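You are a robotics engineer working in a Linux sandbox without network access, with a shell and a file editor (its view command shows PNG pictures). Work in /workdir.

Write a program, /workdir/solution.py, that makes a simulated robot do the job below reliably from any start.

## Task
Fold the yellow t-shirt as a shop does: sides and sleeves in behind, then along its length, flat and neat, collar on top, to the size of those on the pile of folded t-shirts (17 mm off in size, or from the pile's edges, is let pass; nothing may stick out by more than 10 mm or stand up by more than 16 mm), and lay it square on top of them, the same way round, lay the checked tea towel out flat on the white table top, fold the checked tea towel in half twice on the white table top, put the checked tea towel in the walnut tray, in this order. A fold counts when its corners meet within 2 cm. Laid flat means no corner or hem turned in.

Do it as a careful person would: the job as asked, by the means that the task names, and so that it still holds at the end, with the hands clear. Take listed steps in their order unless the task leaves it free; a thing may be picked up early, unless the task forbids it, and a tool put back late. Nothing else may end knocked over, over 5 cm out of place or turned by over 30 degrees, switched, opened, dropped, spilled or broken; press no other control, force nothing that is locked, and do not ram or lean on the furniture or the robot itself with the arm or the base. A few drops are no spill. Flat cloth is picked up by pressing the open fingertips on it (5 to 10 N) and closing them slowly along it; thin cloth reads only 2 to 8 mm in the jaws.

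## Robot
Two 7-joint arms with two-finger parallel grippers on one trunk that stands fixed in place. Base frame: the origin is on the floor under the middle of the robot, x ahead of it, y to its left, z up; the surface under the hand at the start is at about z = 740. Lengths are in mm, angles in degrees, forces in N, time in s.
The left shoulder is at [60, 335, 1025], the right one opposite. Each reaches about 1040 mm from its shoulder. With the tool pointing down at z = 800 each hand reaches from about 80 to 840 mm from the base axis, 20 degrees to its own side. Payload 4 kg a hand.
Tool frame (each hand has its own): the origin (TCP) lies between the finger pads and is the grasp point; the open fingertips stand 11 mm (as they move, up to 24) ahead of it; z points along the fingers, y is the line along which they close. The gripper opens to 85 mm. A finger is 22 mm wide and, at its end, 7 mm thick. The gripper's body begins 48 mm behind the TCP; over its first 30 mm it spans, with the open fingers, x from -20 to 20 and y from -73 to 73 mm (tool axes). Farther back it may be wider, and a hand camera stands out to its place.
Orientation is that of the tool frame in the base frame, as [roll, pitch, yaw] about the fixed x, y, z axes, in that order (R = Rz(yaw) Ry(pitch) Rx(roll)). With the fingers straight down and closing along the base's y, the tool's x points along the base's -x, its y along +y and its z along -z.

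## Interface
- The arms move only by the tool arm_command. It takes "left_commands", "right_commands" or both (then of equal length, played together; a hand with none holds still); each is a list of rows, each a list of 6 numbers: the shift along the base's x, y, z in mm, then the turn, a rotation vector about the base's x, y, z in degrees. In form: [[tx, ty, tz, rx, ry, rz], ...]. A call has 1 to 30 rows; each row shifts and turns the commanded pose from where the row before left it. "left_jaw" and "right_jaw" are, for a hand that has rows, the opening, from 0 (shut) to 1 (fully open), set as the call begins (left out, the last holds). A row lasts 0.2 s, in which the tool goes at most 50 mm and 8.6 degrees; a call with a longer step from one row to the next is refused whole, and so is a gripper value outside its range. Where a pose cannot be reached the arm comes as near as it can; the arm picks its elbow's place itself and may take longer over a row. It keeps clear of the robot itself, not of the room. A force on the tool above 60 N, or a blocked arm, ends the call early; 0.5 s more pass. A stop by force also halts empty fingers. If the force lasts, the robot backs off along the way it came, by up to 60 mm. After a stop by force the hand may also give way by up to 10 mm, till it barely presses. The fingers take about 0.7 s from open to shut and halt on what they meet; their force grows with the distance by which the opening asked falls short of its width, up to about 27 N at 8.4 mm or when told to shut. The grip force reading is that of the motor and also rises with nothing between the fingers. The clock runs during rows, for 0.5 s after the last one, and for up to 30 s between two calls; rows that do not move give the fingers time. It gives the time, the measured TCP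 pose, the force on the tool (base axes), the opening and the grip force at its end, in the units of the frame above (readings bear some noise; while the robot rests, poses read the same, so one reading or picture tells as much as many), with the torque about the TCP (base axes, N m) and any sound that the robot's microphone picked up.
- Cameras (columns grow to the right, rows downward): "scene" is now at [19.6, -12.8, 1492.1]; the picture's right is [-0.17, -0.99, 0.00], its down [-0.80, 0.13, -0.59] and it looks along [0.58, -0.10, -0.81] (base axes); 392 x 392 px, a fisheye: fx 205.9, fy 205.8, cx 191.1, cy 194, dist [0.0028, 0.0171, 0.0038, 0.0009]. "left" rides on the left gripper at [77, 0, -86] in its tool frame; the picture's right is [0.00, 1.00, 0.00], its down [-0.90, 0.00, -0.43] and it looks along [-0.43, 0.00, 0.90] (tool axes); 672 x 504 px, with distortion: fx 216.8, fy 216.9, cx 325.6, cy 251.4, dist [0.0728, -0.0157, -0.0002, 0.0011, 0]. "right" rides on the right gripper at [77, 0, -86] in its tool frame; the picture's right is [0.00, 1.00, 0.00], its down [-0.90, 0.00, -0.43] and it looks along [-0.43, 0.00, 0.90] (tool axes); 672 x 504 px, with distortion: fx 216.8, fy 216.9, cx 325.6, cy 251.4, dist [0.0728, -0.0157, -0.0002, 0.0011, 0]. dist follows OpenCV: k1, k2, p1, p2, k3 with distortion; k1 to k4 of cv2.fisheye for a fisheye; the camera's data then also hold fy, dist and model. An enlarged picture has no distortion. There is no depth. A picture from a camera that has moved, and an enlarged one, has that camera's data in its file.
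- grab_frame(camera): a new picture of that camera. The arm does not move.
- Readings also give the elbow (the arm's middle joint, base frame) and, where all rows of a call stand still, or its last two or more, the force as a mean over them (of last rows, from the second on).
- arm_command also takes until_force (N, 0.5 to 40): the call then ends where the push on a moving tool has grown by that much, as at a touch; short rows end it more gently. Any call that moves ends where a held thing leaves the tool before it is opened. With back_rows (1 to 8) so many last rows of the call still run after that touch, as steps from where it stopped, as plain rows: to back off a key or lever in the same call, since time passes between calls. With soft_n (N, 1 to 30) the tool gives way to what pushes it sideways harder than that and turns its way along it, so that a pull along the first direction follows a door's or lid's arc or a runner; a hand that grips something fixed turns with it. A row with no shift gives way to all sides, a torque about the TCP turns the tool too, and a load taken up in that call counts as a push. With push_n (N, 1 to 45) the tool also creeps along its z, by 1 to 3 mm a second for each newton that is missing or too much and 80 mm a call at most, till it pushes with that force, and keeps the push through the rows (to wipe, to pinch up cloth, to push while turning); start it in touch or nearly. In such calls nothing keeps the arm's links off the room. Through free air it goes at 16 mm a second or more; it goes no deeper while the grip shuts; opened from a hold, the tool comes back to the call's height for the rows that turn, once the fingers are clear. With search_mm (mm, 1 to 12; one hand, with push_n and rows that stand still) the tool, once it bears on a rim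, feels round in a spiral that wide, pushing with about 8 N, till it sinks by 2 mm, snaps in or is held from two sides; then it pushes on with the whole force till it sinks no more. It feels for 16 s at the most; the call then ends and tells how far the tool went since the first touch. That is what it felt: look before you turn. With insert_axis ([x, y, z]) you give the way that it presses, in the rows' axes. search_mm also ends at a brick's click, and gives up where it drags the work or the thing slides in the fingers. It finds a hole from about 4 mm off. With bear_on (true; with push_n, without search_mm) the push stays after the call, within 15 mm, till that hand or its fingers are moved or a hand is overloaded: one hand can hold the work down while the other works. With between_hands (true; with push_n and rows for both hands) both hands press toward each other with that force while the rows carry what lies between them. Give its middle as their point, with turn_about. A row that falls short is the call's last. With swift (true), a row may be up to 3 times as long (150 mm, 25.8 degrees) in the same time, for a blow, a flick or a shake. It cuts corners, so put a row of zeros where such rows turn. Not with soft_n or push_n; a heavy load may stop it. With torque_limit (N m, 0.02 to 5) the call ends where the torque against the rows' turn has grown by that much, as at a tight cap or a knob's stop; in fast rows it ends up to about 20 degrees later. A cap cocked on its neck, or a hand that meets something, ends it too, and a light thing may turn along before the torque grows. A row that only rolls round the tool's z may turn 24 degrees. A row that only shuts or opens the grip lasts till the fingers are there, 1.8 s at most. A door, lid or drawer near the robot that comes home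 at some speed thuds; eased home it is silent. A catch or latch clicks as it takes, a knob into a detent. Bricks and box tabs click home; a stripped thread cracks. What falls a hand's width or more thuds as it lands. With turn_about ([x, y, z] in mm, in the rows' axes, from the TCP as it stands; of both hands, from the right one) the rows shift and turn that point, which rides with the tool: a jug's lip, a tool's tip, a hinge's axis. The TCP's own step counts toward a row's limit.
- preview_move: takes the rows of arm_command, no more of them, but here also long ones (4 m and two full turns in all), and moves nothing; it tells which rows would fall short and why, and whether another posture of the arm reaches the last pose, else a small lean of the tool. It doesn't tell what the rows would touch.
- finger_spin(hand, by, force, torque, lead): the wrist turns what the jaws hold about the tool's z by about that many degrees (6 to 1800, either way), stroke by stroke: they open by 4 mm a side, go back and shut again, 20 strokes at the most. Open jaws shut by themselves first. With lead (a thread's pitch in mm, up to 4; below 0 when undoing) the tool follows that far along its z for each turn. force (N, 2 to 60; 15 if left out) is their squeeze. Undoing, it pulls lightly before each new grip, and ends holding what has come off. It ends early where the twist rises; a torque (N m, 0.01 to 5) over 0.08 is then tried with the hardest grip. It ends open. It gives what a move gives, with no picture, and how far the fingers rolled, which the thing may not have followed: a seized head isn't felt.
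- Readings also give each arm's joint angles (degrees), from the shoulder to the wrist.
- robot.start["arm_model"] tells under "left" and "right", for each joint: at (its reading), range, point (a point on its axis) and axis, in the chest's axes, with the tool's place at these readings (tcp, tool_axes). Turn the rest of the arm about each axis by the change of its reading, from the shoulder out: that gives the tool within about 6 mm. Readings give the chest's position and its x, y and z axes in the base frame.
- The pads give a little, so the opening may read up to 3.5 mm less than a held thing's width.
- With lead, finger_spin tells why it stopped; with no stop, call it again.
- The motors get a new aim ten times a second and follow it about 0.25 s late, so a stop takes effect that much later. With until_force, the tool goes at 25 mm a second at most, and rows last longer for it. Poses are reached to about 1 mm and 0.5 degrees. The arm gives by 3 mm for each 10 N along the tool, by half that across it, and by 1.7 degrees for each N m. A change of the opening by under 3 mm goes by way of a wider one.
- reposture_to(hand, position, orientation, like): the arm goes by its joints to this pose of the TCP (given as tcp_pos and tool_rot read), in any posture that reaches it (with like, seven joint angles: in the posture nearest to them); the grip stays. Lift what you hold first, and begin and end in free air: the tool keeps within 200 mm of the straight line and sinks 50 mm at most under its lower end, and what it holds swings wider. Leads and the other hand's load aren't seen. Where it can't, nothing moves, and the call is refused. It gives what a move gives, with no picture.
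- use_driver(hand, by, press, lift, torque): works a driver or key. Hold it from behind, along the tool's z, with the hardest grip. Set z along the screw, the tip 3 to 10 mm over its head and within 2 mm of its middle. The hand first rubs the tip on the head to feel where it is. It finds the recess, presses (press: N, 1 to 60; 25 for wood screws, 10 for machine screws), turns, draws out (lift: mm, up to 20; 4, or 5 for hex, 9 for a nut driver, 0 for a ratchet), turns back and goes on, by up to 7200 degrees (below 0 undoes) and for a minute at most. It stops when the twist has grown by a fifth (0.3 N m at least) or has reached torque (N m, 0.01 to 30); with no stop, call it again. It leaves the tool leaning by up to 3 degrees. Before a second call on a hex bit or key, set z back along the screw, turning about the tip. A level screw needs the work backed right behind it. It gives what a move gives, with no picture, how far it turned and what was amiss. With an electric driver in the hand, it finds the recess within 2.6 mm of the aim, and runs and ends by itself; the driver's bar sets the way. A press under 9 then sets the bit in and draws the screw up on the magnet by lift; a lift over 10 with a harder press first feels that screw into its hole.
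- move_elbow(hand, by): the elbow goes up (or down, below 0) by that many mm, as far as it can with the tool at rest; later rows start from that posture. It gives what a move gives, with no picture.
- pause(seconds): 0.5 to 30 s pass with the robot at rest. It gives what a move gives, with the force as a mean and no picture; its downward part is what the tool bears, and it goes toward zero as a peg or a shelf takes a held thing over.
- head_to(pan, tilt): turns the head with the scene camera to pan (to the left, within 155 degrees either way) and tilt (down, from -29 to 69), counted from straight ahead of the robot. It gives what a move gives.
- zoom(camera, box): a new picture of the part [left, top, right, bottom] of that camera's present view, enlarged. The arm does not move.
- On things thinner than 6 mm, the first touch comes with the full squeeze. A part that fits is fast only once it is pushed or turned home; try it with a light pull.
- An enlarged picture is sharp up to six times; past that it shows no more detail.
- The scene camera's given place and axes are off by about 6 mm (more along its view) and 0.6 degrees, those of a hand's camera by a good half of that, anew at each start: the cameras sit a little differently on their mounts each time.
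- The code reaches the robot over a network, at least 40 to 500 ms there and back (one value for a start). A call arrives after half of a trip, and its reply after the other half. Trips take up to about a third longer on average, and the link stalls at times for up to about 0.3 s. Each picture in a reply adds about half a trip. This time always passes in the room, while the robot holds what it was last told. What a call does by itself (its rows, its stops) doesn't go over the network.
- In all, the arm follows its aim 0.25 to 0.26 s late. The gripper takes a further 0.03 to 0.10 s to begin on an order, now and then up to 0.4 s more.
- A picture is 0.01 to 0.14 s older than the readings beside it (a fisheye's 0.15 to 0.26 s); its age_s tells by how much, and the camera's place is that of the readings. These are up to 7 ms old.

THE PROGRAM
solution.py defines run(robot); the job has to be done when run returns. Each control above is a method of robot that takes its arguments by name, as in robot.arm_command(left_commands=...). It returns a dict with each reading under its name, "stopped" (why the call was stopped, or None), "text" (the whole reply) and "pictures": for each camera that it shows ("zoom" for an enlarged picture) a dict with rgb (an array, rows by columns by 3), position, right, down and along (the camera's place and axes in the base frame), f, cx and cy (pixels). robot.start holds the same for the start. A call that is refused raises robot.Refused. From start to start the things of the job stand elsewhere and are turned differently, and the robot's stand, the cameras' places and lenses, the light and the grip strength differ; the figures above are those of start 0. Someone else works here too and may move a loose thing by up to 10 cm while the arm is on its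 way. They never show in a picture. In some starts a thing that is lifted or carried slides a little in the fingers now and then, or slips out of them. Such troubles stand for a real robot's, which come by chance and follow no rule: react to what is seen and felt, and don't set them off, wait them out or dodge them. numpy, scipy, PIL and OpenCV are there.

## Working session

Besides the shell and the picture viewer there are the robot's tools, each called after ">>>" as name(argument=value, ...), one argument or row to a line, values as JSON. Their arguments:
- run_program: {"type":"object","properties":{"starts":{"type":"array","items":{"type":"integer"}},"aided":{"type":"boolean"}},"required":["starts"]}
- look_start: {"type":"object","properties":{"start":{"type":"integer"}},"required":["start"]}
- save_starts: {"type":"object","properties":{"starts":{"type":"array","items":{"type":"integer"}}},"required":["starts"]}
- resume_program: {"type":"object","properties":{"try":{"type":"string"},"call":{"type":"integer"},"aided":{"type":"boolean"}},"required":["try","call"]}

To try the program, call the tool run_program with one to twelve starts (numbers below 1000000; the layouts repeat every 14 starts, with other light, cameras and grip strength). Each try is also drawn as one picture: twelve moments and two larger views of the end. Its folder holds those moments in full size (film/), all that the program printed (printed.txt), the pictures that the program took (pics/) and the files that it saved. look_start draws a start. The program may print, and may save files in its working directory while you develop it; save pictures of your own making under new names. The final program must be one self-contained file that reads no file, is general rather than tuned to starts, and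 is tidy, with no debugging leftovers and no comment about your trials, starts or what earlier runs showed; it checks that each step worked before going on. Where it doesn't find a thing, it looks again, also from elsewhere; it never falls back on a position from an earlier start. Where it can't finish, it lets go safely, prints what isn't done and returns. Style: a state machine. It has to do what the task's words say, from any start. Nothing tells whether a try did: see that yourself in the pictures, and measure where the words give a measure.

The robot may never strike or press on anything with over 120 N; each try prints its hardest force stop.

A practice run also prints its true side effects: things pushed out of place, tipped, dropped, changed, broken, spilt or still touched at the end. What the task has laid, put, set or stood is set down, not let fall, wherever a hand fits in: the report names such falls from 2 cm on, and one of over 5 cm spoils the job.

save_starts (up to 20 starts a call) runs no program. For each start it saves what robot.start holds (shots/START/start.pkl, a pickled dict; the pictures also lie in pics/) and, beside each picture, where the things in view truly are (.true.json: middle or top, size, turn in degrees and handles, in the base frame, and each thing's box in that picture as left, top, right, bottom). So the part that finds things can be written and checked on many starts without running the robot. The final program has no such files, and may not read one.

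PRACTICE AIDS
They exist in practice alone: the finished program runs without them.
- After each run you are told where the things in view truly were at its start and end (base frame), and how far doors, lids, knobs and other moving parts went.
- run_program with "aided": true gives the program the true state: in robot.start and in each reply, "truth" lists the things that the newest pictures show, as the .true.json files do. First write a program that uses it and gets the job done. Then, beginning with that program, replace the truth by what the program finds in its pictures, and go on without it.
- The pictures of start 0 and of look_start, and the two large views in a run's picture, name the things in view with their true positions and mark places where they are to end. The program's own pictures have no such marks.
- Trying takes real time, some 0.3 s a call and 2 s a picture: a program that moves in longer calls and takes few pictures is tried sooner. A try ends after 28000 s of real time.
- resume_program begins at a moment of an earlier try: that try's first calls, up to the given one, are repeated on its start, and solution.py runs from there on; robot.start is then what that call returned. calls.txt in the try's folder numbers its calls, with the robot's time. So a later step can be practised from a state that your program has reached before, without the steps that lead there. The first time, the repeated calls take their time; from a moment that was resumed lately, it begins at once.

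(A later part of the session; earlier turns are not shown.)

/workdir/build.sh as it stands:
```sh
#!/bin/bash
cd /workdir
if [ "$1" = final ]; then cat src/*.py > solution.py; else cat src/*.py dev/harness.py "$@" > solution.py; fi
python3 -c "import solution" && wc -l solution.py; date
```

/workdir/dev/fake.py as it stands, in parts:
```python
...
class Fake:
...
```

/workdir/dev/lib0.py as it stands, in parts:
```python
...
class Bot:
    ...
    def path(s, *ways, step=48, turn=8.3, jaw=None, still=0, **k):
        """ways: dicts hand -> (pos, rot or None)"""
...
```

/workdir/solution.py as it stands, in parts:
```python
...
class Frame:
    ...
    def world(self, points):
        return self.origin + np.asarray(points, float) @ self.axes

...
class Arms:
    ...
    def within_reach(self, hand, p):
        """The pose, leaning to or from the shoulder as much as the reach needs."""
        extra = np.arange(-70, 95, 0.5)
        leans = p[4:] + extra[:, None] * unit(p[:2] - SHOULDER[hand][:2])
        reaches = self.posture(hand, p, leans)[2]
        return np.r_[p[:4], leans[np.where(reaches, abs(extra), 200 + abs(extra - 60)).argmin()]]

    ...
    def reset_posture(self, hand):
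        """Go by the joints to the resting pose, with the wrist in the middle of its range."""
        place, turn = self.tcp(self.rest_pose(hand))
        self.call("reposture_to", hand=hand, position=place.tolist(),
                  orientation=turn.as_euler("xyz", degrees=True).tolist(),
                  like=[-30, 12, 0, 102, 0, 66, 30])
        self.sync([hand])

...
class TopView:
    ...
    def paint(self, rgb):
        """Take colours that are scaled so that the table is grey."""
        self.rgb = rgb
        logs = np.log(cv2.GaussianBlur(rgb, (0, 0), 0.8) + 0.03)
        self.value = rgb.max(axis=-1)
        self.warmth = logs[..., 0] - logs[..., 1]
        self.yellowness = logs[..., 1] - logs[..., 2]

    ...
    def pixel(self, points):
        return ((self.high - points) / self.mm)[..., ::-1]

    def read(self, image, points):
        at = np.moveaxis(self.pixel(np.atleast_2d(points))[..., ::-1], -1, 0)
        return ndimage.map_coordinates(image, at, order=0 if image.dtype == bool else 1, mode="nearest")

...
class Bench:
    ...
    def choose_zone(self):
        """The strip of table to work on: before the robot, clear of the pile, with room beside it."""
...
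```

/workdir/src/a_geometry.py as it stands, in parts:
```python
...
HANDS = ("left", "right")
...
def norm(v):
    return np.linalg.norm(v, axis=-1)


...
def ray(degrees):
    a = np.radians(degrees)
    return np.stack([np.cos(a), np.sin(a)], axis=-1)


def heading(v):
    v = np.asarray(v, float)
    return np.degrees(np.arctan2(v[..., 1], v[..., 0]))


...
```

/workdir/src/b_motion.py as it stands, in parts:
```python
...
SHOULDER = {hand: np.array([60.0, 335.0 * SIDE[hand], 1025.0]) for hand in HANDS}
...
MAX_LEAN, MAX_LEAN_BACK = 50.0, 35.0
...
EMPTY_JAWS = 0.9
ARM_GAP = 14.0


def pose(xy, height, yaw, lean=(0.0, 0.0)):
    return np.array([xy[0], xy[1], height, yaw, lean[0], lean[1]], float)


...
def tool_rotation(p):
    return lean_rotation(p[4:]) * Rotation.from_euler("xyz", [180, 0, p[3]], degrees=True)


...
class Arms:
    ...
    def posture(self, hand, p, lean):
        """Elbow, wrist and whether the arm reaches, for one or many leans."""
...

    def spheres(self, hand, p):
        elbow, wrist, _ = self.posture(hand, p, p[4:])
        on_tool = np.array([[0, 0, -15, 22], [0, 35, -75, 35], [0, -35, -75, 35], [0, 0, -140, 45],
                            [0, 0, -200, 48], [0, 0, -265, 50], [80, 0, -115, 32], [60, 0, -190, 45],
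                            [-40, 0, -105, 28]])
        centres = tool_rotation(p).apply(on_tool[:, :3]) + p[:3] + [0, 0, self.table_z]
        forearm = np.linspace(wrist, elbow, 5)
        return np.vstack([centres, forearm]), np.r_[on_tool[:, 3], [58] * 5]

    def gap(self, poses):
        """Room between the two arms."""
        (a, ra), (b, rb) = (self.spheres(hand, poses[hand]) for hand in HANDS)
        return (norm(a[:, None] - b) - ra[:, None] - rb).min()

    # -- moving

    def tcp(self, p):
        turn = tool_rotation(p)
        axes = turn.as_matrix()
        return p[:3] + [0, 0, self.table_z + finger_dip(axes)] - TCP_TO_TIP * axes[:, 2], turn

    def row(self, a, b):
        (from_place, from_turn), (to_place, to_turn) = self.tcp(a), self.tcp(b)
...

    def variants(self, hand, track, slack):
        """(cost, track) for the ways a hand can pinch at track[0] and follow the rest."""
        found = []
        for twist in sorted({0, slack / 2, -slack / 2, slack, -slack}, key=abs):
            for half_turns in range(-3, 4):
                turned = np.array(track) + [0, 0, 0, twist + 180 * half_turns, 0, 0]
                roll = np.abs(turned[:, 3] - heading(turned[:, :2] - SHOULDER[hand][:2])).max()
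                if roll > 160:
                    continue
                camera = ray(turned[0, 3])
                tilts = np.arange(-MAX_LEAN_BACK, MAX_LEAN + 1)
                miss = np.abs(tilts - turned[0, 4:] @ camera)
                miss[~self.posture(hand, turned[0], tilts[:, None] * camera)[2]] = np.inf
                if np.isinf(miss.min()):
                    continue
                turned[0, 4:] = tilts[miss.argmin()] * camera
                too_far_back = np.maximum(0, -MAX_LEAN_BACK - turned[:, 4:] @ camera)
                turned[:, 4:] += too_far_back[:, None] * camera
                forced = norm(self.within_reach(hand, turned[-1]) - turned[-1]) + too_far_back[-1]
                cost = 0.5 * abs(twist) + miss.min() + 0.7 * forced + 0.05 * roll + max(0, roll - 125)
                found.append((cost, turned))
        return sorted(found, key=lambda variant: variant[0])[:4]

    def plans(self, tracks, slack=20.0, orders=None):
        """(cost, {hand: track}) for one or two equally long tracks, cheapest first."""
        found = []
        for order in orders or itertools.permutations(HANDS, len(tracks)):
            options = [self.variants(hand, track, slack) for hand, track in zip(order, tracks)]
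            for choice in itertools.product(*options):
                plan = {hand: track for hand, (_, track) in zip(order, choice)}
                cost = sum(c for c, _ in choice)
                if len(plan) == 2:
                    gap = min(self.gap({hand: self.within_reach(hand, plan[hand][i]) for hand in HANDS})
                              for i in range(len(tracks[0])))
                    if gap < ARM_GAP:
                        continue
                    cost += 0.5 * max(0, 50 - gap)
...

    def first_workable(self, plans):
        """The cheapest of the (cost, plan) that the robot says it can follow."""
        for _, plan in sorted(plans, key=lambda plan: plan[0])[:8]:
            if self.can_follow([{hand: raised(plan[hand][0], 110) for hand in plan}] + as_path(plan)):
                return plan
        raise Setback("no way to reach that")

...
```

```bash
cd /workdir && cat > dev/fake3.py <<'EOF'
# scripted-shape dry run: checks planning feasibility per layout
import sys, os, cv2, numpy as np
sys.path.insert(0, '/workdir/dev'); from fake import Fake
YC = {0:-40,1:-40,2:110,3:-90,4:-190,5:-40,6:-90,7:10,8:-90,9:-40,10:-190,11:110,12:-90,13:110}
PILE = {0:(603,-457,28),1:(478,-412,4),2:(585,-280,14),3:(492,-458,4),4:(535,-590,15),5:(581,-371,-2),6:(523,-525,-13),7:(511,-268,-2),8:(495,-508,2),9:(579,-348,13),10:(557,-553,22),11:(475,-215,2),12:(488,-487,3),13:(573,-301,3)}
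def load(n):
    d = f'/tmp/fake_start{n}'; os.system(f'rm -rf {d}; mkdir {d}'); os.chdir(d)
    g = {'__name__': 'sol'}; exec(compile(open('/workdir/solution.py').read(), '/workdir/solution.py', 'exec'), g)
    D = g['DevBench']; D.held = D.hung = D.top = lambda *a: None
    def setup(robot):
        A = g['Arms'](robot)
        for h in g['HANDS']: A.reset_posture(h)
        B = D(A); B.table = g['Box']((699, YC[n % 14]), 0, (690, 1190)); p = PILE[n % 14]; B.pile = g['Box'](p[:2], p[2] + 90, (229, 189)); B.choose_zone()
        B.cloth_borders = {'towel': np.array([[500., 700]])}; return A, B
    g['setup'] = setup
    fw = g['Arms'].first_workable
    def first(s, plans):
        plan = fw(s, plans); print('  plan cost %.0f' % min(c for c, _ in plans), {h[0]: [np.round(t[i]).astype(int).tolist() for i in (0,)] + [np.round(s.within_reach(h, t[-1])).astype(int).tolist()] for h, t in plan.items()}); return plan
    g['Arms'].first_workable = first
    lg = g['log']; g['log'] = lambda *a: (print(*a) if a[0] in ('SETBACK', 'VARIANT') or 'Traceback' in str(a[0]) else None, lg(*a))
    return g
def synth(g, pts):
    v = g['TopView'](pts.min(0) - 40, pts.max(0) + 40, 1.0, 0, np.array([20, 0, 750.])); m = np.zeros(v.shape, np.uint8)
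    cv2.fillPoly(m, [v.pixel(pts).astype(np.int32)], 1); v.paint(np.ones(v.shape + (3,), np.float32)); return v, m > 0
if __name__ == '__main__':
  for n in map(int, sys.argv[1:]):
    g = load(n); way = 'F' if n in (0, 2, 4, 7, 10, 11) else 'H' if n in (1, 5, 13) else 'S'; k = [0]
    half = np.array([(0,151),(262,157),(250,198),(342,243),(395,130),(428,62),(435,50),(421,0)], float); T = np.vstack([half, half[-2::-1] * [1, -1]])
    def look(B, name):
        y0 = B.zone.origin[1]; i = k[0]; k[0] += 1; Fr = g['Frame']
        if i == 0: return synth(g, np.array([[600, y0 + 100], [700, y0 - 110], [800, y0 + 100.]]))
        if i == 1: return synth(g, Fr((345, y0), 0).world(np.clip(T, [70, -300], 500)))
        F = Fr((830, y0), 180) if way == 'F' else Fr((400, y0), 0); sg = -1 if way == 'F' and n % 4 == 0 else 1
        S = [T, np.clip(T, [0, -300], [500, 94]) * [1, sg], np.clip(T, [0, -94], [500, 94]), np.clip(T, [206, -94], [500, 94])][min(3, i - 2)]
        return synth(g, F.world(S))
    g['DevBench'].look = look; f = Fake(n); g['run'](f); print(n, 'sim', f.t)
EOF
python3 dev/fake3.py 0 2 4 11 1 5 13 3 6 12 2>&1 | sed 's/, /,/g'
```

```text
VARIANT ('F',1,0,'hang','x')
  plan cost 42 {'l': [[621,87,2,-12,0,0],[654,85,200,-37,0,0]],'r': [[699,-81,2,-76,0,0],[654,-85,200,-100,0,0]]}
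  plan cost 2 {'l': [[729,110,2,0,0,0],[654,103,200,0,0,0]],'r': [[729,-111,2,0,0,0],[654,-103,200,0,0,0]]}
SETBACK no way to reach that
SETBACK no way to reach that
  plan cost 13 {'r': [[631,-66,2,-90,0,15],[641,-65,10,-90,0,15]],'l': [[631,66,2,90,0,-15],[641,65,10,90,0,-15]]}
  plan cost 10 {'r': [[602,0,2,90,0,0],[650,-545,48,28,-5,23]]}
0 sim 114.69999999999995
VARIANT ('F',0,30,'tow','bite')
  plan cost 56 {'l': [[621,212,2,8,0,0],[654,210,200,-17,0,0]],'r': [[698,44,2,81,1,9],[654,40,200,57,5,3]]}
  plan cost 14 {'l': [[729,235,2,0,0,0],[654,228,200,0,0,0]],'r': [[729,13,2,0,9,0],[654,22,200,0,4,2]]}
SETBACK no way to reach that
SETBACK no way to reach that
  plan cost 47 {'r': [[631,58,2,95,-1,15],[641,59,10,95,-15,25]],'l': [[631,190,2,90,0,-15],[641,189,10,90,-23,-17]]}
  plan cost 2 {'r': [[600,124,2,90,0,0],[609,-377,48,14,-7,29]]}
2 sim 113.69999999999999
VARIANT ('F',1,30,'tow','x')
  plan cost 42 {'l': [[621,32,2,-12,0,0],[654,30,200,-37,0,0]],'r': [[699,-136,2,-76,0,0],[654,-140,200,-101,0,0]]}
  plan cost 5 {'l': [[729,56,2,0,3,0],[654,48,200,0,0,0]],'r': [[729,-165,2,0,0,0],[654,-158,200,0,0,0]]}
SETBACK no way to reach that
  plan cost 95 {'l': [[809,-152,2,-10,37,-7],[808,-155,7,-10,45,0]],'r': [[432,-152,2,0,0,0],[433,-155,7,0,0,30]]}
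SETBACK no way to reach that
  plan cost 8 {'r': [[602,-55,2,90,0,0],[561,-687,48,15,-2,25]]}
4 sim 112.69999999999996
VARIANT ('F',1,30,'hang','y')
  plan cost 61 {'l': [[621,257,2,-32,0,0],[654,255,200,-57,0,0]],'r': [[698,89,2,42,7,7],[654,85,200,17,9,6]]}
  plan cost 22 {'l': [[729,279,2,0,0,0],[654,273,200,0,0,0]],'r': [[729,58,2,0,14,0],[654,67,200,0,7,5]]}
  plan cost 58 {'r': [[809,73,2,10,27,5],[808,70,7,10,13,37]],'l': [[433,73,2,0,0,0],[434,70,7,0,0,30]]}
SETBACK no way to reach that
  plan cost 49 {'r': [[631,103,2,95,-1,15],[641,104,10,95,-13,28]],'l': [[631,235,2,90,0,-15],[641,234,10,90,-23,-16]]}
  plan cost 15 {'r': [[607,169,2,0,9,0],[479,-318,48,-88,-1,30]]}
11 sim 135.49999999999997
VARIANT ('H',90,0,'hang','x')
  plan cost 42 {'l': [[621,87,2,-12,0,0],[654,85,200,-37,0,0]],'r': [[699,-81,2,-76,0,0],[654,-85,200,-100,0,0]]}
  plan cost 1 {'l': [[677,222,2,0,0,0],[654,214,200,0,0,0]],'r': [[677,-222,2,0,0,0],[654,-214,200,0,0,0]]}
SETBACK no way to reach that
SETBACK no way to reach that
  plan cost 16 {'l': [[416,70,2,90,0,-15],[741,70,16,90,0,-15]],'r': [[416,-70,2,-90,0,15],[741,-70,16,-90,0,15]]}
  plan cost 3 {'r': [[623,0,2,90,0,0],[485,-512,48,4,-2,30]]}
1 sim 111.99999999999997
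VARIANT ('H',90,30,'hang','bite')
  plan cost 42 {'l': [[621,102,2,-12,0,0],[654,100,200,-37,0,0]],'r': [[699,-66,2,-75,0,0],[654,-70,200,-100,0,0]]}
  plan cost 1 {'l': [[677,237,2,0,0,0],[654,229,200,0,0,0]],'r': [[677,-207,2,0,0,0],[654,-199,200,0,0,0]]}
SETBACK no way to reach that
SETBACK no way to reach that
  plan cost 56 {'l': [[416,85,2,90,0,-15],[741,85,16,90,-4,-25]],'r': [[416,-55,2,-90,0,15],[741,-55,16,-90,-3,26]]}
  plan cost 3 {'r': [[625,15,2,90,0,0],[578,-471,48,-2,1,30]]}
5 sim 110.60000000000001
VARIANT ('H',0,45,'hang','x')
  plan cost 54 {'l': [[621,177,2,-32,0,0],[654,175,200,-57,0,0]],'r': [[698,9,2,41,2,2],[654,5,200,17,3,1]]}
  plan cost 1 {'l': [[677,311,2,0,0,0],[654,304,200,0,0,0]],'r': [[677,-132,2,0,0,0],[654,-124,200,0,0,0]]}
  plan cost 66 {'r': [[424,235,2,90,0,-6],[424,134,9,90,0,45]],'l': [[733,317,2,-90,0,-30],[734,52,9,-90,20,27]]}
  plan cost 52 {'l': [[424,-55,2,-90,0,30],[423,40,12,-90,0,-45]],'r': [[733,-138,2,90,0,30],[733,123,12,90,35,-11]]}
  plan cost 112 {'l': [[407,160,2,0,18,0],[779,160,16,0,2,-24]],'r': [[407,20,2,22,31,12],[779,20,16,22,4,39]]}
  plan cost 3 {'r': [[623,90,2,90,0,0],[578,-401,48,3,-2,30]]}
13 sim 145.29999999999995
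VARIANT ('S',90,0,'tow','bite')
  plan cost 42 {'l': [[621,87,2,-12,0,0],[654,85,200,-37,0,0]],'r': [[699,-81,2,-76,0,0],[654,-85,200,-100,0,0]]}
  plan cost 1 {'l': [[677,222,2,0,0,0],[654,214,200,0,0,0]],'r': [[677,-222,2,0,0,0],[654,-214,200,0,0,0]]}
SETBACK no way to reach that
SETBACK no way to reach that
  plan cost 72 {'l': [[791,70,2,112,7,-18],[449,70,14,112,0,-15]],'r': [[791,-70,2,68,7,18],[449,-70,14,68,0,15]]}
SETBACK no way to reach that
3 sim 89.79999999999997
VARIANT ('S',90,30,'tow','x')
  plan cost 42 {'l': [[621,87,2,-12,0,0],[654,85,200,-37,0,0]],'r': [[699,-81,2,-76,0,0],[654,-85,200,-100,0,0]]}
  plan cost 1 {'l': [[677,222,2,0,0,0],[654,214,200,0,0,0]],'r': [[677,-222,2,0,0,0],[654,-214,200,0,0,0]]}
SETBACK no way to reach that
SETBACK no way to reach that
  plan cost 76 {'l': [[791,70,2,112,7,-18],[449,70,14,112,28,-14]],'r': [[791,-70,2,46,10,10],[449,-70,14,46,28,14]]}
SETBACK no way to reach that
6 sim 90.59999999999997
VARIANT ('S',0,45,'tow','y')
  plan cost 42 {'l': [[621,87,2,-12,0,0],[654,85,200,-37,0,0]],'r': [[699,-81,2,-76,0,0],[654,-85,200,-100,0,0]]}
  plan cost 1 {'l': [[677,222,2,0,0,0],[654,214,200,0,0,0]],'r': [[677,-222,2,0,0,0],[654,-214,200,0,0,0]]}
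  plan cost 48 {'r': [[424,145,2,90,0,-23],[424,44,9,90,0,45]],'l': [[733,228,2,-90,0,-30],[734,-37,9,-90,28,20]]}
  plan cost 48 {'l': [[424,-145,2,-90,0,23],[423,-49,12,-90,0,-45]],'r': [[733,-228,2,90,0,30],[733,34,12,90,27,-20]]}
  plan cost 135 {'l': [[801,70,2,0,15,0],[409,70,14,0,31,-4]],'r': [[801,-70,2,44,11,10],[409,-70,14,44,31,4]]}
  plan cost 28 {'r': [[816,0,2,0,23,0],[493,-590,48,-87,-2,30]]}
12 sim 143.99999999999997
```

```bash
cd /workdir && python3 - <<'EOF'
p='src/b_motion.py'; s=open(p).read()
a=s.index("    def spheres("); b=s.index("    # -- moving")
s=s[:a]+'''    def spheres(self, hand, p):
        """Centres of the spheres that enclose a hand and its forearm."""
        elbow, wrist, _ = self.posture(hand, p, p[4:])
        on_tool = tool_rotation(p).apply(HAND_SPHERES[:, :3]) + p[:3] + [0, 0, self.table_z]
        return np.vstack([on_tool, np.linspace(wrist, elbow, len(SPHERE_RADII) - len(on_tool))])

'''+s[b:]
s=s.replace("ARM_GAP = 14.0","""ARM_GAP = 14.0
HAND_SPHERES = np.array([[0, 0, -15, 22], [0, 35, -75, 35], [0, -35, -75, 35], [0, 0, -140, 45], [0, 0, -200, 48],
                         [0, 0, -265, 50], [80, 0, -115, 32], [60, 0, -190, 45], [-40, 0, -105, 28]])
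SPHERE_RADII = np.r_[HAND_SPHERES[:, 3], [58] * 7]""")
a=s.index("    def variants("); b=s.index("    def first_workable(")
s=s[:a]+'''    def variants(self, hand, track, slack):
        """(cost, track, spheres) for the ways a hand can pinch at track[0] and follow the rest."""
        found = []
        tilts = np.arange(-MAX_LEAN_BACK, MAX_LEAN + 1)
        for twist, half_turns in itertools.product({0, slack / 2, -slack / 2, slack, -slack}, range(-3, 4)):
            turned = np.array(track) + [0, 0, 0, twist + 180 * half_turns, 0, 0]
            roll = np.abs(turned[:, 3] - heading(turned[:, :2] - SHOULDER[hand][:2])).max()
            camera = ray(turned[0, 3])
            possible = tilts[self.posture(hand, turned[0], tilts[:, None] * camera)[2]]
            for extra in (0, 15, -15, 30) if roll <= 160 and len(possible) else ():
                tilted = turned + pose((0, 0), 0, 0, extra * camera)
                tilted[0, 4:] = possible[np.abs(possible - tilted[0, 4:] @ camera).argmin()] * camera
                forward = tilted[:, 4:] @ camera
                tilted[:, 4:] += (np.clip(forward, -MAX_LEAN_BACK, MAX_LEAN) - forward)[:, None] * camera
                forced = [norm(self.within_reach(hand, tilted[i]) - turned[i]) for i in (0, -1)]
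                cost = 0.5 * abs(twist) + forced[0] + 0.7 * forced[1] + 0.05 * roll + max(0, roll - 125)
                found.append((cost + 0.1 * abs(extra), tilted))
        return [(cost, track, np.array([self.spheres(hand, self.within_reach(hand, p)) for p in track]))
                for cost, track in sorted(found, key=lambda variant: variant[0])[:20]]

    def plans(self, tracks, slack=20.0, orders=None):
        """(cost, {hand: track}) for one or two equally long tracks, cheapest first."""
        found = []
        for order in orders or itertools.permutations(HANDS, len(tracks)):
            options = [self.variants(hand, track, slack) for hand, track in zip(order, tracks)]
            for choice in itertools.product(*options):
                costs, chosen, spheres = zip(*choice)
                gap = np.inf
                if len(choice) == 2:
                    apart = norm(spheres[0][:, :, None] - spheres[1][:, None])
                    gap = (apart - SPHERE_RADII[:, None] - SPHERE_RADII).min()
                if gap >= ARM_GAP:
                    found.append((sum(costs) + 0.5 * max(0, 50 - gap), dict(zip(order, chosen))))
        return sorted(found, key=lambda plan: plan[0])

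'''+s[b:]
s=s.replace("""        for _, plan in sorted(plans, key=lambda plan: plan[0])[:8]:
""","""        ranked = sorted(plans, key=lambda plan: plan[0])
        for _, plan in (ranked[rank] for rank in (0, 1, 2, 4, 7, 12, 20, 35, 60, 100) if rank < len(ranked)):
""")
open(p,'w').write(s)
p='dev/fake3.py'; s=open(p).read()
s=s.replace("        return synth(g, F.world(S))","        return synth(g, F.world(S - ([229, 0] if way == 'S' and i >= 5 else np.zeros(2))))")
open(p,'w').write(s)
EOF
./build.sh dev/common.py dev/e4.py; time python3 dev/fake3.py 0 2 4 7 10 11 1 5 13 3 6 12 2>&1 | sed 's/, /,/g' | grep -v ',200,'
```

```text
1304 solution.py
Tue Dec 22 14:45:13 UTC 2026
VARIANT ('F',1,0,'hang','x')
  plan cost 57 {'l': [[809,96,2,0,14,0],[808,99,7,0,12,-4]],'r': [[432,97,2,5,15,1],[433,100,7,5,15,1]]}
  plan cost 57 {'r': [[809,-97,2,0,14,0],[808,-100,7,0,12,4]],'l': [[432,-97,2,-5,15,-1],[433,-100,7,-5,15,-1]]}
  plan cost 13 {'r': [[631,-66,2,-90,0,15],[641,-65,10,-90,0,15]],'l': [[631,66,2,90,0,-15],[641,65,10,90,0,-15]]}
  plan cost 10 {'r': [[602,0,2,90,0,0],[650,-545,48,28,-5,23]]}
0 sim 149.5
VARIANT ('F',0,30,'tow','bite')
  plan cost 59 {'r': [[809,28,2,5,24,2],[808,25,7,5,10,41]],'l': [[433,29,2,0,0,0],[434,26,7,0,0,30]]}
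  plan cost 67 {'l': [[809,221,2,0,9,0],[808,224,7,0,8,-33]],'r': [[432,222,2,0,15,0],[433,225,7,0,22,-19]]}
  plan cost 38 {'r': [[631,58,2,-80,-3,15],[641,59,10,-80,-15,25]],'l': [[631,190,2,90,0,-15],[641,189,10,90,-23,-17]]}
  plan cost 2 {'r': [[600,124,2,90,0,0],[609,-377,48,14,-7,29]]}
2 sim 148.49999999999997
VARIANT ('F',1,30,'tow','x')
  plan cost 59 {'l': [[809,41,2,0,18,0],[808,44,7,0,8,-33]],'r': [[432,41,2,0,15,0],[433,44,7,0,15,-30]]}
  plan cost 60 {'r': [[809,-152,2,0,11,0],[808,-155,7,0,7,32]],'l': [[432,-152,2,0,15,0],[433,-155,7,0,16,29]]}
  plan cost 32 {'r': [[631,-121,2,-90,0,15],[641,-120,10,-90,-22,18]],'l': [[631,11,2,85,-1,-15],[641,10,10,85,-18,-22]]}
  plan cost 8 {'r': [[602,-55,2,90,0,0],[561,-687,48,15,-2,25]]}
4 sim 148.5
VARIANT ('F',0,0,'hang','bite')
  plan cost 57 {'r': [[809,23,2,10,22,4],[808,20,7,10,19,9]],'l': [[433,24,2,0,0,0],[434,21,7,0,0,0]]}
  plan cost 57 {'l': [[809,216,2,0,9,0],[808,219,7,0,8,-3]],'r': [[432,217,2,0,15,0],[433,220,7,0,15,0]]}
  plan cost 20 {'r': [[631,53,2,-80,-3,15],[641,54,10,-80,0,15]],'l': [[631,185,2,90,0,-15],[641,184,10,90,0,-15]]}
  plan cost 2 {'r': [[600,119,2,90,0,0],[508,-368,48,-2,1,30]]}
7 sim 149.89999999999998
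VARIANT ('F',0,30,'tow','y')
  plan cost 59 {'r': [[809,-151,2,0,11,0],[808,-154,7,0,7,32]],'l': [[432,-151,2,0,15,0],[433,-154,7,0,16,29]]}
  plan cost 59 {'l': [[809,42,2,0,18,0],[808,45,7,0,8,-33]],'r': [[432,42,2,0,15,0],[433,45,7,0,15,-30]]}
  plan cost 32 {'r': [[631,-121,2,-90,0,15],[641,-120,10,-90,-22,18]],'l': [[631,11,2,85,-1,-15],[641,10,10,85,-18,-22]]}
  plan cost 10 {'r': [[607,-55,2,0,0,0],[596,-648,48,-68,-3,23]]}
10 sim 148.29999999999998
VARIANT ('F',1,30,'hang','y')
  plan cost 58 {'r': [[809,73,2,10,27,5],[808,70,7,10,12,42]],'l': [[433,73,2,0,0,0],[434,70,7,0,0,30]]}
SETBACK no way to reach that
  plan cost 43 {'r': [[631,103,2,-80,-3,15],[641,104,10,-80,-13,28]],'l': [[631,235,2,90,0,-15],[641,234,10,90,-23,-16]]}
  plan cost 15 {'r': [[607,169,2,0,9,0],[479,-318,48,-88,-1,30]]}
11 sim 135.49999999999997
VARIANT ('H',90,0,'hang','x')
  plan cost 48 {'r': [[418,137,2,0,15,0],[418,78,9,0,15,0]],'l': [[732,222,2,0,-4,0],[732,-5,9,0,4,-10]]}
  plan cost 51 {'l': [[418,-137,2,0,15,0],[417,-83,12,0,15,0]],'r': [[732,-222,2,0,0,0],[732,2,12,0,7,3]]}
  plan cost 16 {'l': [[416,70,2,90,0,-15],[741,70,16,90,0,-15]],'r': [[416,-70,2,-90,0,15],[741,-70,16,-90,0,15]]}
  plan cost 3 {'r': [[623,0,2,90,0,0],[485,-512,48,4,-2,30]]}
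1 sim 142.39999999999995
VARIANT ('H',90,30,'hang','bite')
  plan cost 37 {'r': [[418,152,2,0,0,0],[418,93,9,0,0,30]],'l': [[732,237,2,0,-5,0],[732,10,9,0,16,15]]}
  plan cost 37 {'l': [[418,-122,2,0,0,0],[417,-69,12,0,0,-30]],'r': [[732,-207,2,0,-4,0],[732,17,12,0,18,-13]]}
  plan cost 56 {'l': [[416,85,2,90,0,-15],[741,85,16,90,-4,-25]],'r': [[416,-55,2,-90,0,15],[741,-55,16,-90,-3,26]]}
  plan cost 3 {'r': [[625,15,2,90,0,0],[578,-471,48,-2,1,30]]}
5 sim 141.0
VARIANT ('H',0,45,'hang','x')
  plan cost 54 {'r': [[424,235,2,90,0,-6],[424,134,9,90,0,50]],'l': [[733,317,2,-90,0,-30],[734,52,9,-90,20,27]]}
  plan cost 49 {'l': [[424,-55,2,-90,0,30],[423,40,12,-90,0,-45]],'r': [[733,-138,2,90,0,30],[733,123,12,90,35,-11]]}
  plan cost 121 {'l': [[407,160,2,0,18,0],[779,160,16,0,2,-24]],'r': [[407,20,2,22,31,12],[779,20,16,22,4,39]]}
  plan cost 3 {'r': [[623,90,2,90,0,0],[578,-401,48,3,-2,30]]}
13 sim 145.29999999999995
VARIANT ('S',90,0,'tow','bite')
  plan cost 48 {'r': [[418,137,2,0,15,0],[418,78,9,0,15,0]],'l': [[732,222,2,0,-4,0],[732,-5,9,0,4,-10]]}
  plan cost 51 {'l': [[418,-137,2,0,15,0],[417,-83,12,0,15,0]],'r': [[732,-222,2,0,0,0],[732,2,12,0,7,3]]}
  plan cost 74 {'l': [[791,70,2,-68,7,-18],[449,70,14,-68,0,-15]],'r': [[791,-70,2,68,11,27],[449,-70,14,68,6,29]]}
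  plan cost 3 {'r': [[582,0,2,90,0,0],[499,-558,48,4,-2,30]]}
3 sim 138.2
VARIANT ('S',90,30,'tow','x')
  plan cost 36 {'r': [[418,137,2,0,0,0],[418,78,9,0,0,30]],'l': [[732,222,2,0,-4,0],[732,-5,9,0,18,14]]}
  plan cost 38 {'l': [[418,-137,2,0,0,0],[417,-83,12,0,0,-30]],'r': [[732,-222,2,0,-5,0],[732,2,12,0,17,-14]]}
  plan cost 83 {'l': [[791,70,2,112,7,-18],[449,70,14,112,28,-14]],'r': [[791,-70,2,68,7,18],[449,-70,14,68,28,14]]}
  plan cost 3 {'r': [[584,0,2,90,0,0],[501,-622,48,-13,7,29]]}
6 sim 141.79999999999995
VARIANT ('S',0,45,'tow','y')
  plan cost 47 {'r': [[424,145,2,90,0,-23],[424,44,9,90,0,45]],'l': [[733,228,2,-90,0,-30],[734,-37,9,-90,28,20]]}
  plan cost 47 {'l': [[424,-145,2,-90,0,23],[423,-49,12,-90,0,-45]],'r': [[733,-228,2,90,0,30],[733,34,12,90,27,-20]]}
  plan cost 152 {'l': [[801,70,2,0,15,0],[409,70,14,0,31,-4]],'r': [[801,-70,2,44,11,10],[409,-70,14,44,31,4]]}
  plan cost 5 {'r': [[589,0,2,0,0,0],[493,-590,48,-87,-2,30]]}
12 sim 142.79999999999998
real	0m16.046s
user	0m16.022s
sys	0m0.160s
```

```bash
cd /workdir && ls -la . src dev && wc -l src/*.py dev/*.py
```

```text
.:
total 116
drwxr-xr-x  9 agent agent  4096 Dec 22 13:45 .
drwxr-xr-x 22 root  root   4096 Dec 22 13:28 ..
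-rwxr-xr-x  1 agent agent   190 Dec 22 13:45 build.sh
drwxr-xr-x  2 agent agent  4096 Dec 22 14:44 dev
-rw-r--r--  1 agent agent     0 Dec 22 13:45 log.txt
-rw-r--r--  1 agent agent   876 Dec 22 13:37 mont.py
drwxr-xr-x  2 agent agent  4096 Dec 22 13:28 pics
drwxr-xr-x 33 agent agent  4096 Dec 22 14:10 runs
drwxr-xr-x 16 agent agent  4096 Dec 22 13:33 shots
-rw-r--r--  1 agent agent 66350 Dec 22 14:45 solution.py
drwxr-xr-x  2 agent agent  4096 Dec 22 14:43 src
drwxr-xr-x  3 agent agent  4096 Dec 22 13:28 start0
drwxr-xr-x  2 agent agent  4096 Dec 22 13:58 viz

dev:
total 88
drwxr-xr-x 2 agent agent 4096 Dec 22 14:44 .
drwxr-xr-x 9 agent agent 4096 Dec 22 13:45 ..
-rw-r--r-- 1 agent agent 3688 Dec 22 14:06 common.py
-rw-r--r-- 1 agent agent 1082 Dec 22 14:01 corr4.pkl
-rw-r--r-- 1 agent agent 4069 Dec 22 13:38 e1.py
-rw-r--r-- 1 agent agent 6827 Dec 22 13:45 e2.py
-rw-r--r-- 1 agent agent 5750 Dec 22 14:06 e3.py
-rw-r--r-- 1 agent agent 6977 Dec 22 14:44 e4.py
-rw-r--r-- 1 agent agent 2127 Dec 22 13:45 fake.py
-rw-r--r-- 1 agent agent 1629 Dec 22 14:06 fake2.py
-rw-r--r-- 1 agent agent 2868 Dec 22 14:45 fake3.py
-rw-r--r-- 1 agent agent 1152 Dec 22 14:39 grips.py
-rw-r--r-- 1 agent agent 2657 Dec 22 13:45 harness.py
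-rw-r--r-- 1 agent agent 4149 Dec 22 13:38 lib0.py
-rw-r--r-- 1 agent agent 1582 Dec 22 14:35 off.py
-rw-r--r-- 1 agent agent 1490 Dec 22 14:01 t1.py
-rw-r--r-- 1 agent agent  723 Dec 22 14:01 t2.py
-rw-r--r-- 1 agent agent 1044 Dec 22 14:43 t3.py

src:
total 72
drwxr-xr-x 2 agent agent  4096 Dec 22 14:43 .
drwxr-xr-x 9 agent agent  4096 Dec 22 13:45 ..
-rw-r--r-- 1 agent agent  2488 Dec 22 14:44 a_geometry.py
-rw-r--r-- 1 agent agent 15439 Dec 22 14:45 b_motion.py
-rw-r--r-- 1 agent agent 13059 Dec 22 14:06 c_vision.py
-rw-r--r-- 1 agent agent  4467 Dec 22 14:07 d_towel_vision.py
-rw-r--r-- 1 agent agent  2992 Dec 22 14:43 e_shirt_vision.py
-rw-r--r-- 1 agent agent 14583 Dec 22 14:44 f_handling.py
   89 src/a_geometry.py
  311 src/b_motion.py
  266 src/c_vision.py
   86 src/d_towel_vision.py
   63 src/e_shirt_vision.py
  291 src/f_handling.py
   57 dev/common.py
   61 dev/e1.py
  104 dev/e2.py
   81 dev/e3.py
   95 dev/e4.py
   30 dev/fake.py
   22 dev/fake2.py
   36 dev/fake3.py
   25 dev/grips.py
   46 dev/harness.py
   76 dev/lib0.py
   24 dev/off.py
   23 dev/t1.py
    9 dev/t2.py
   19 dev/t3.py
 1814 total
```

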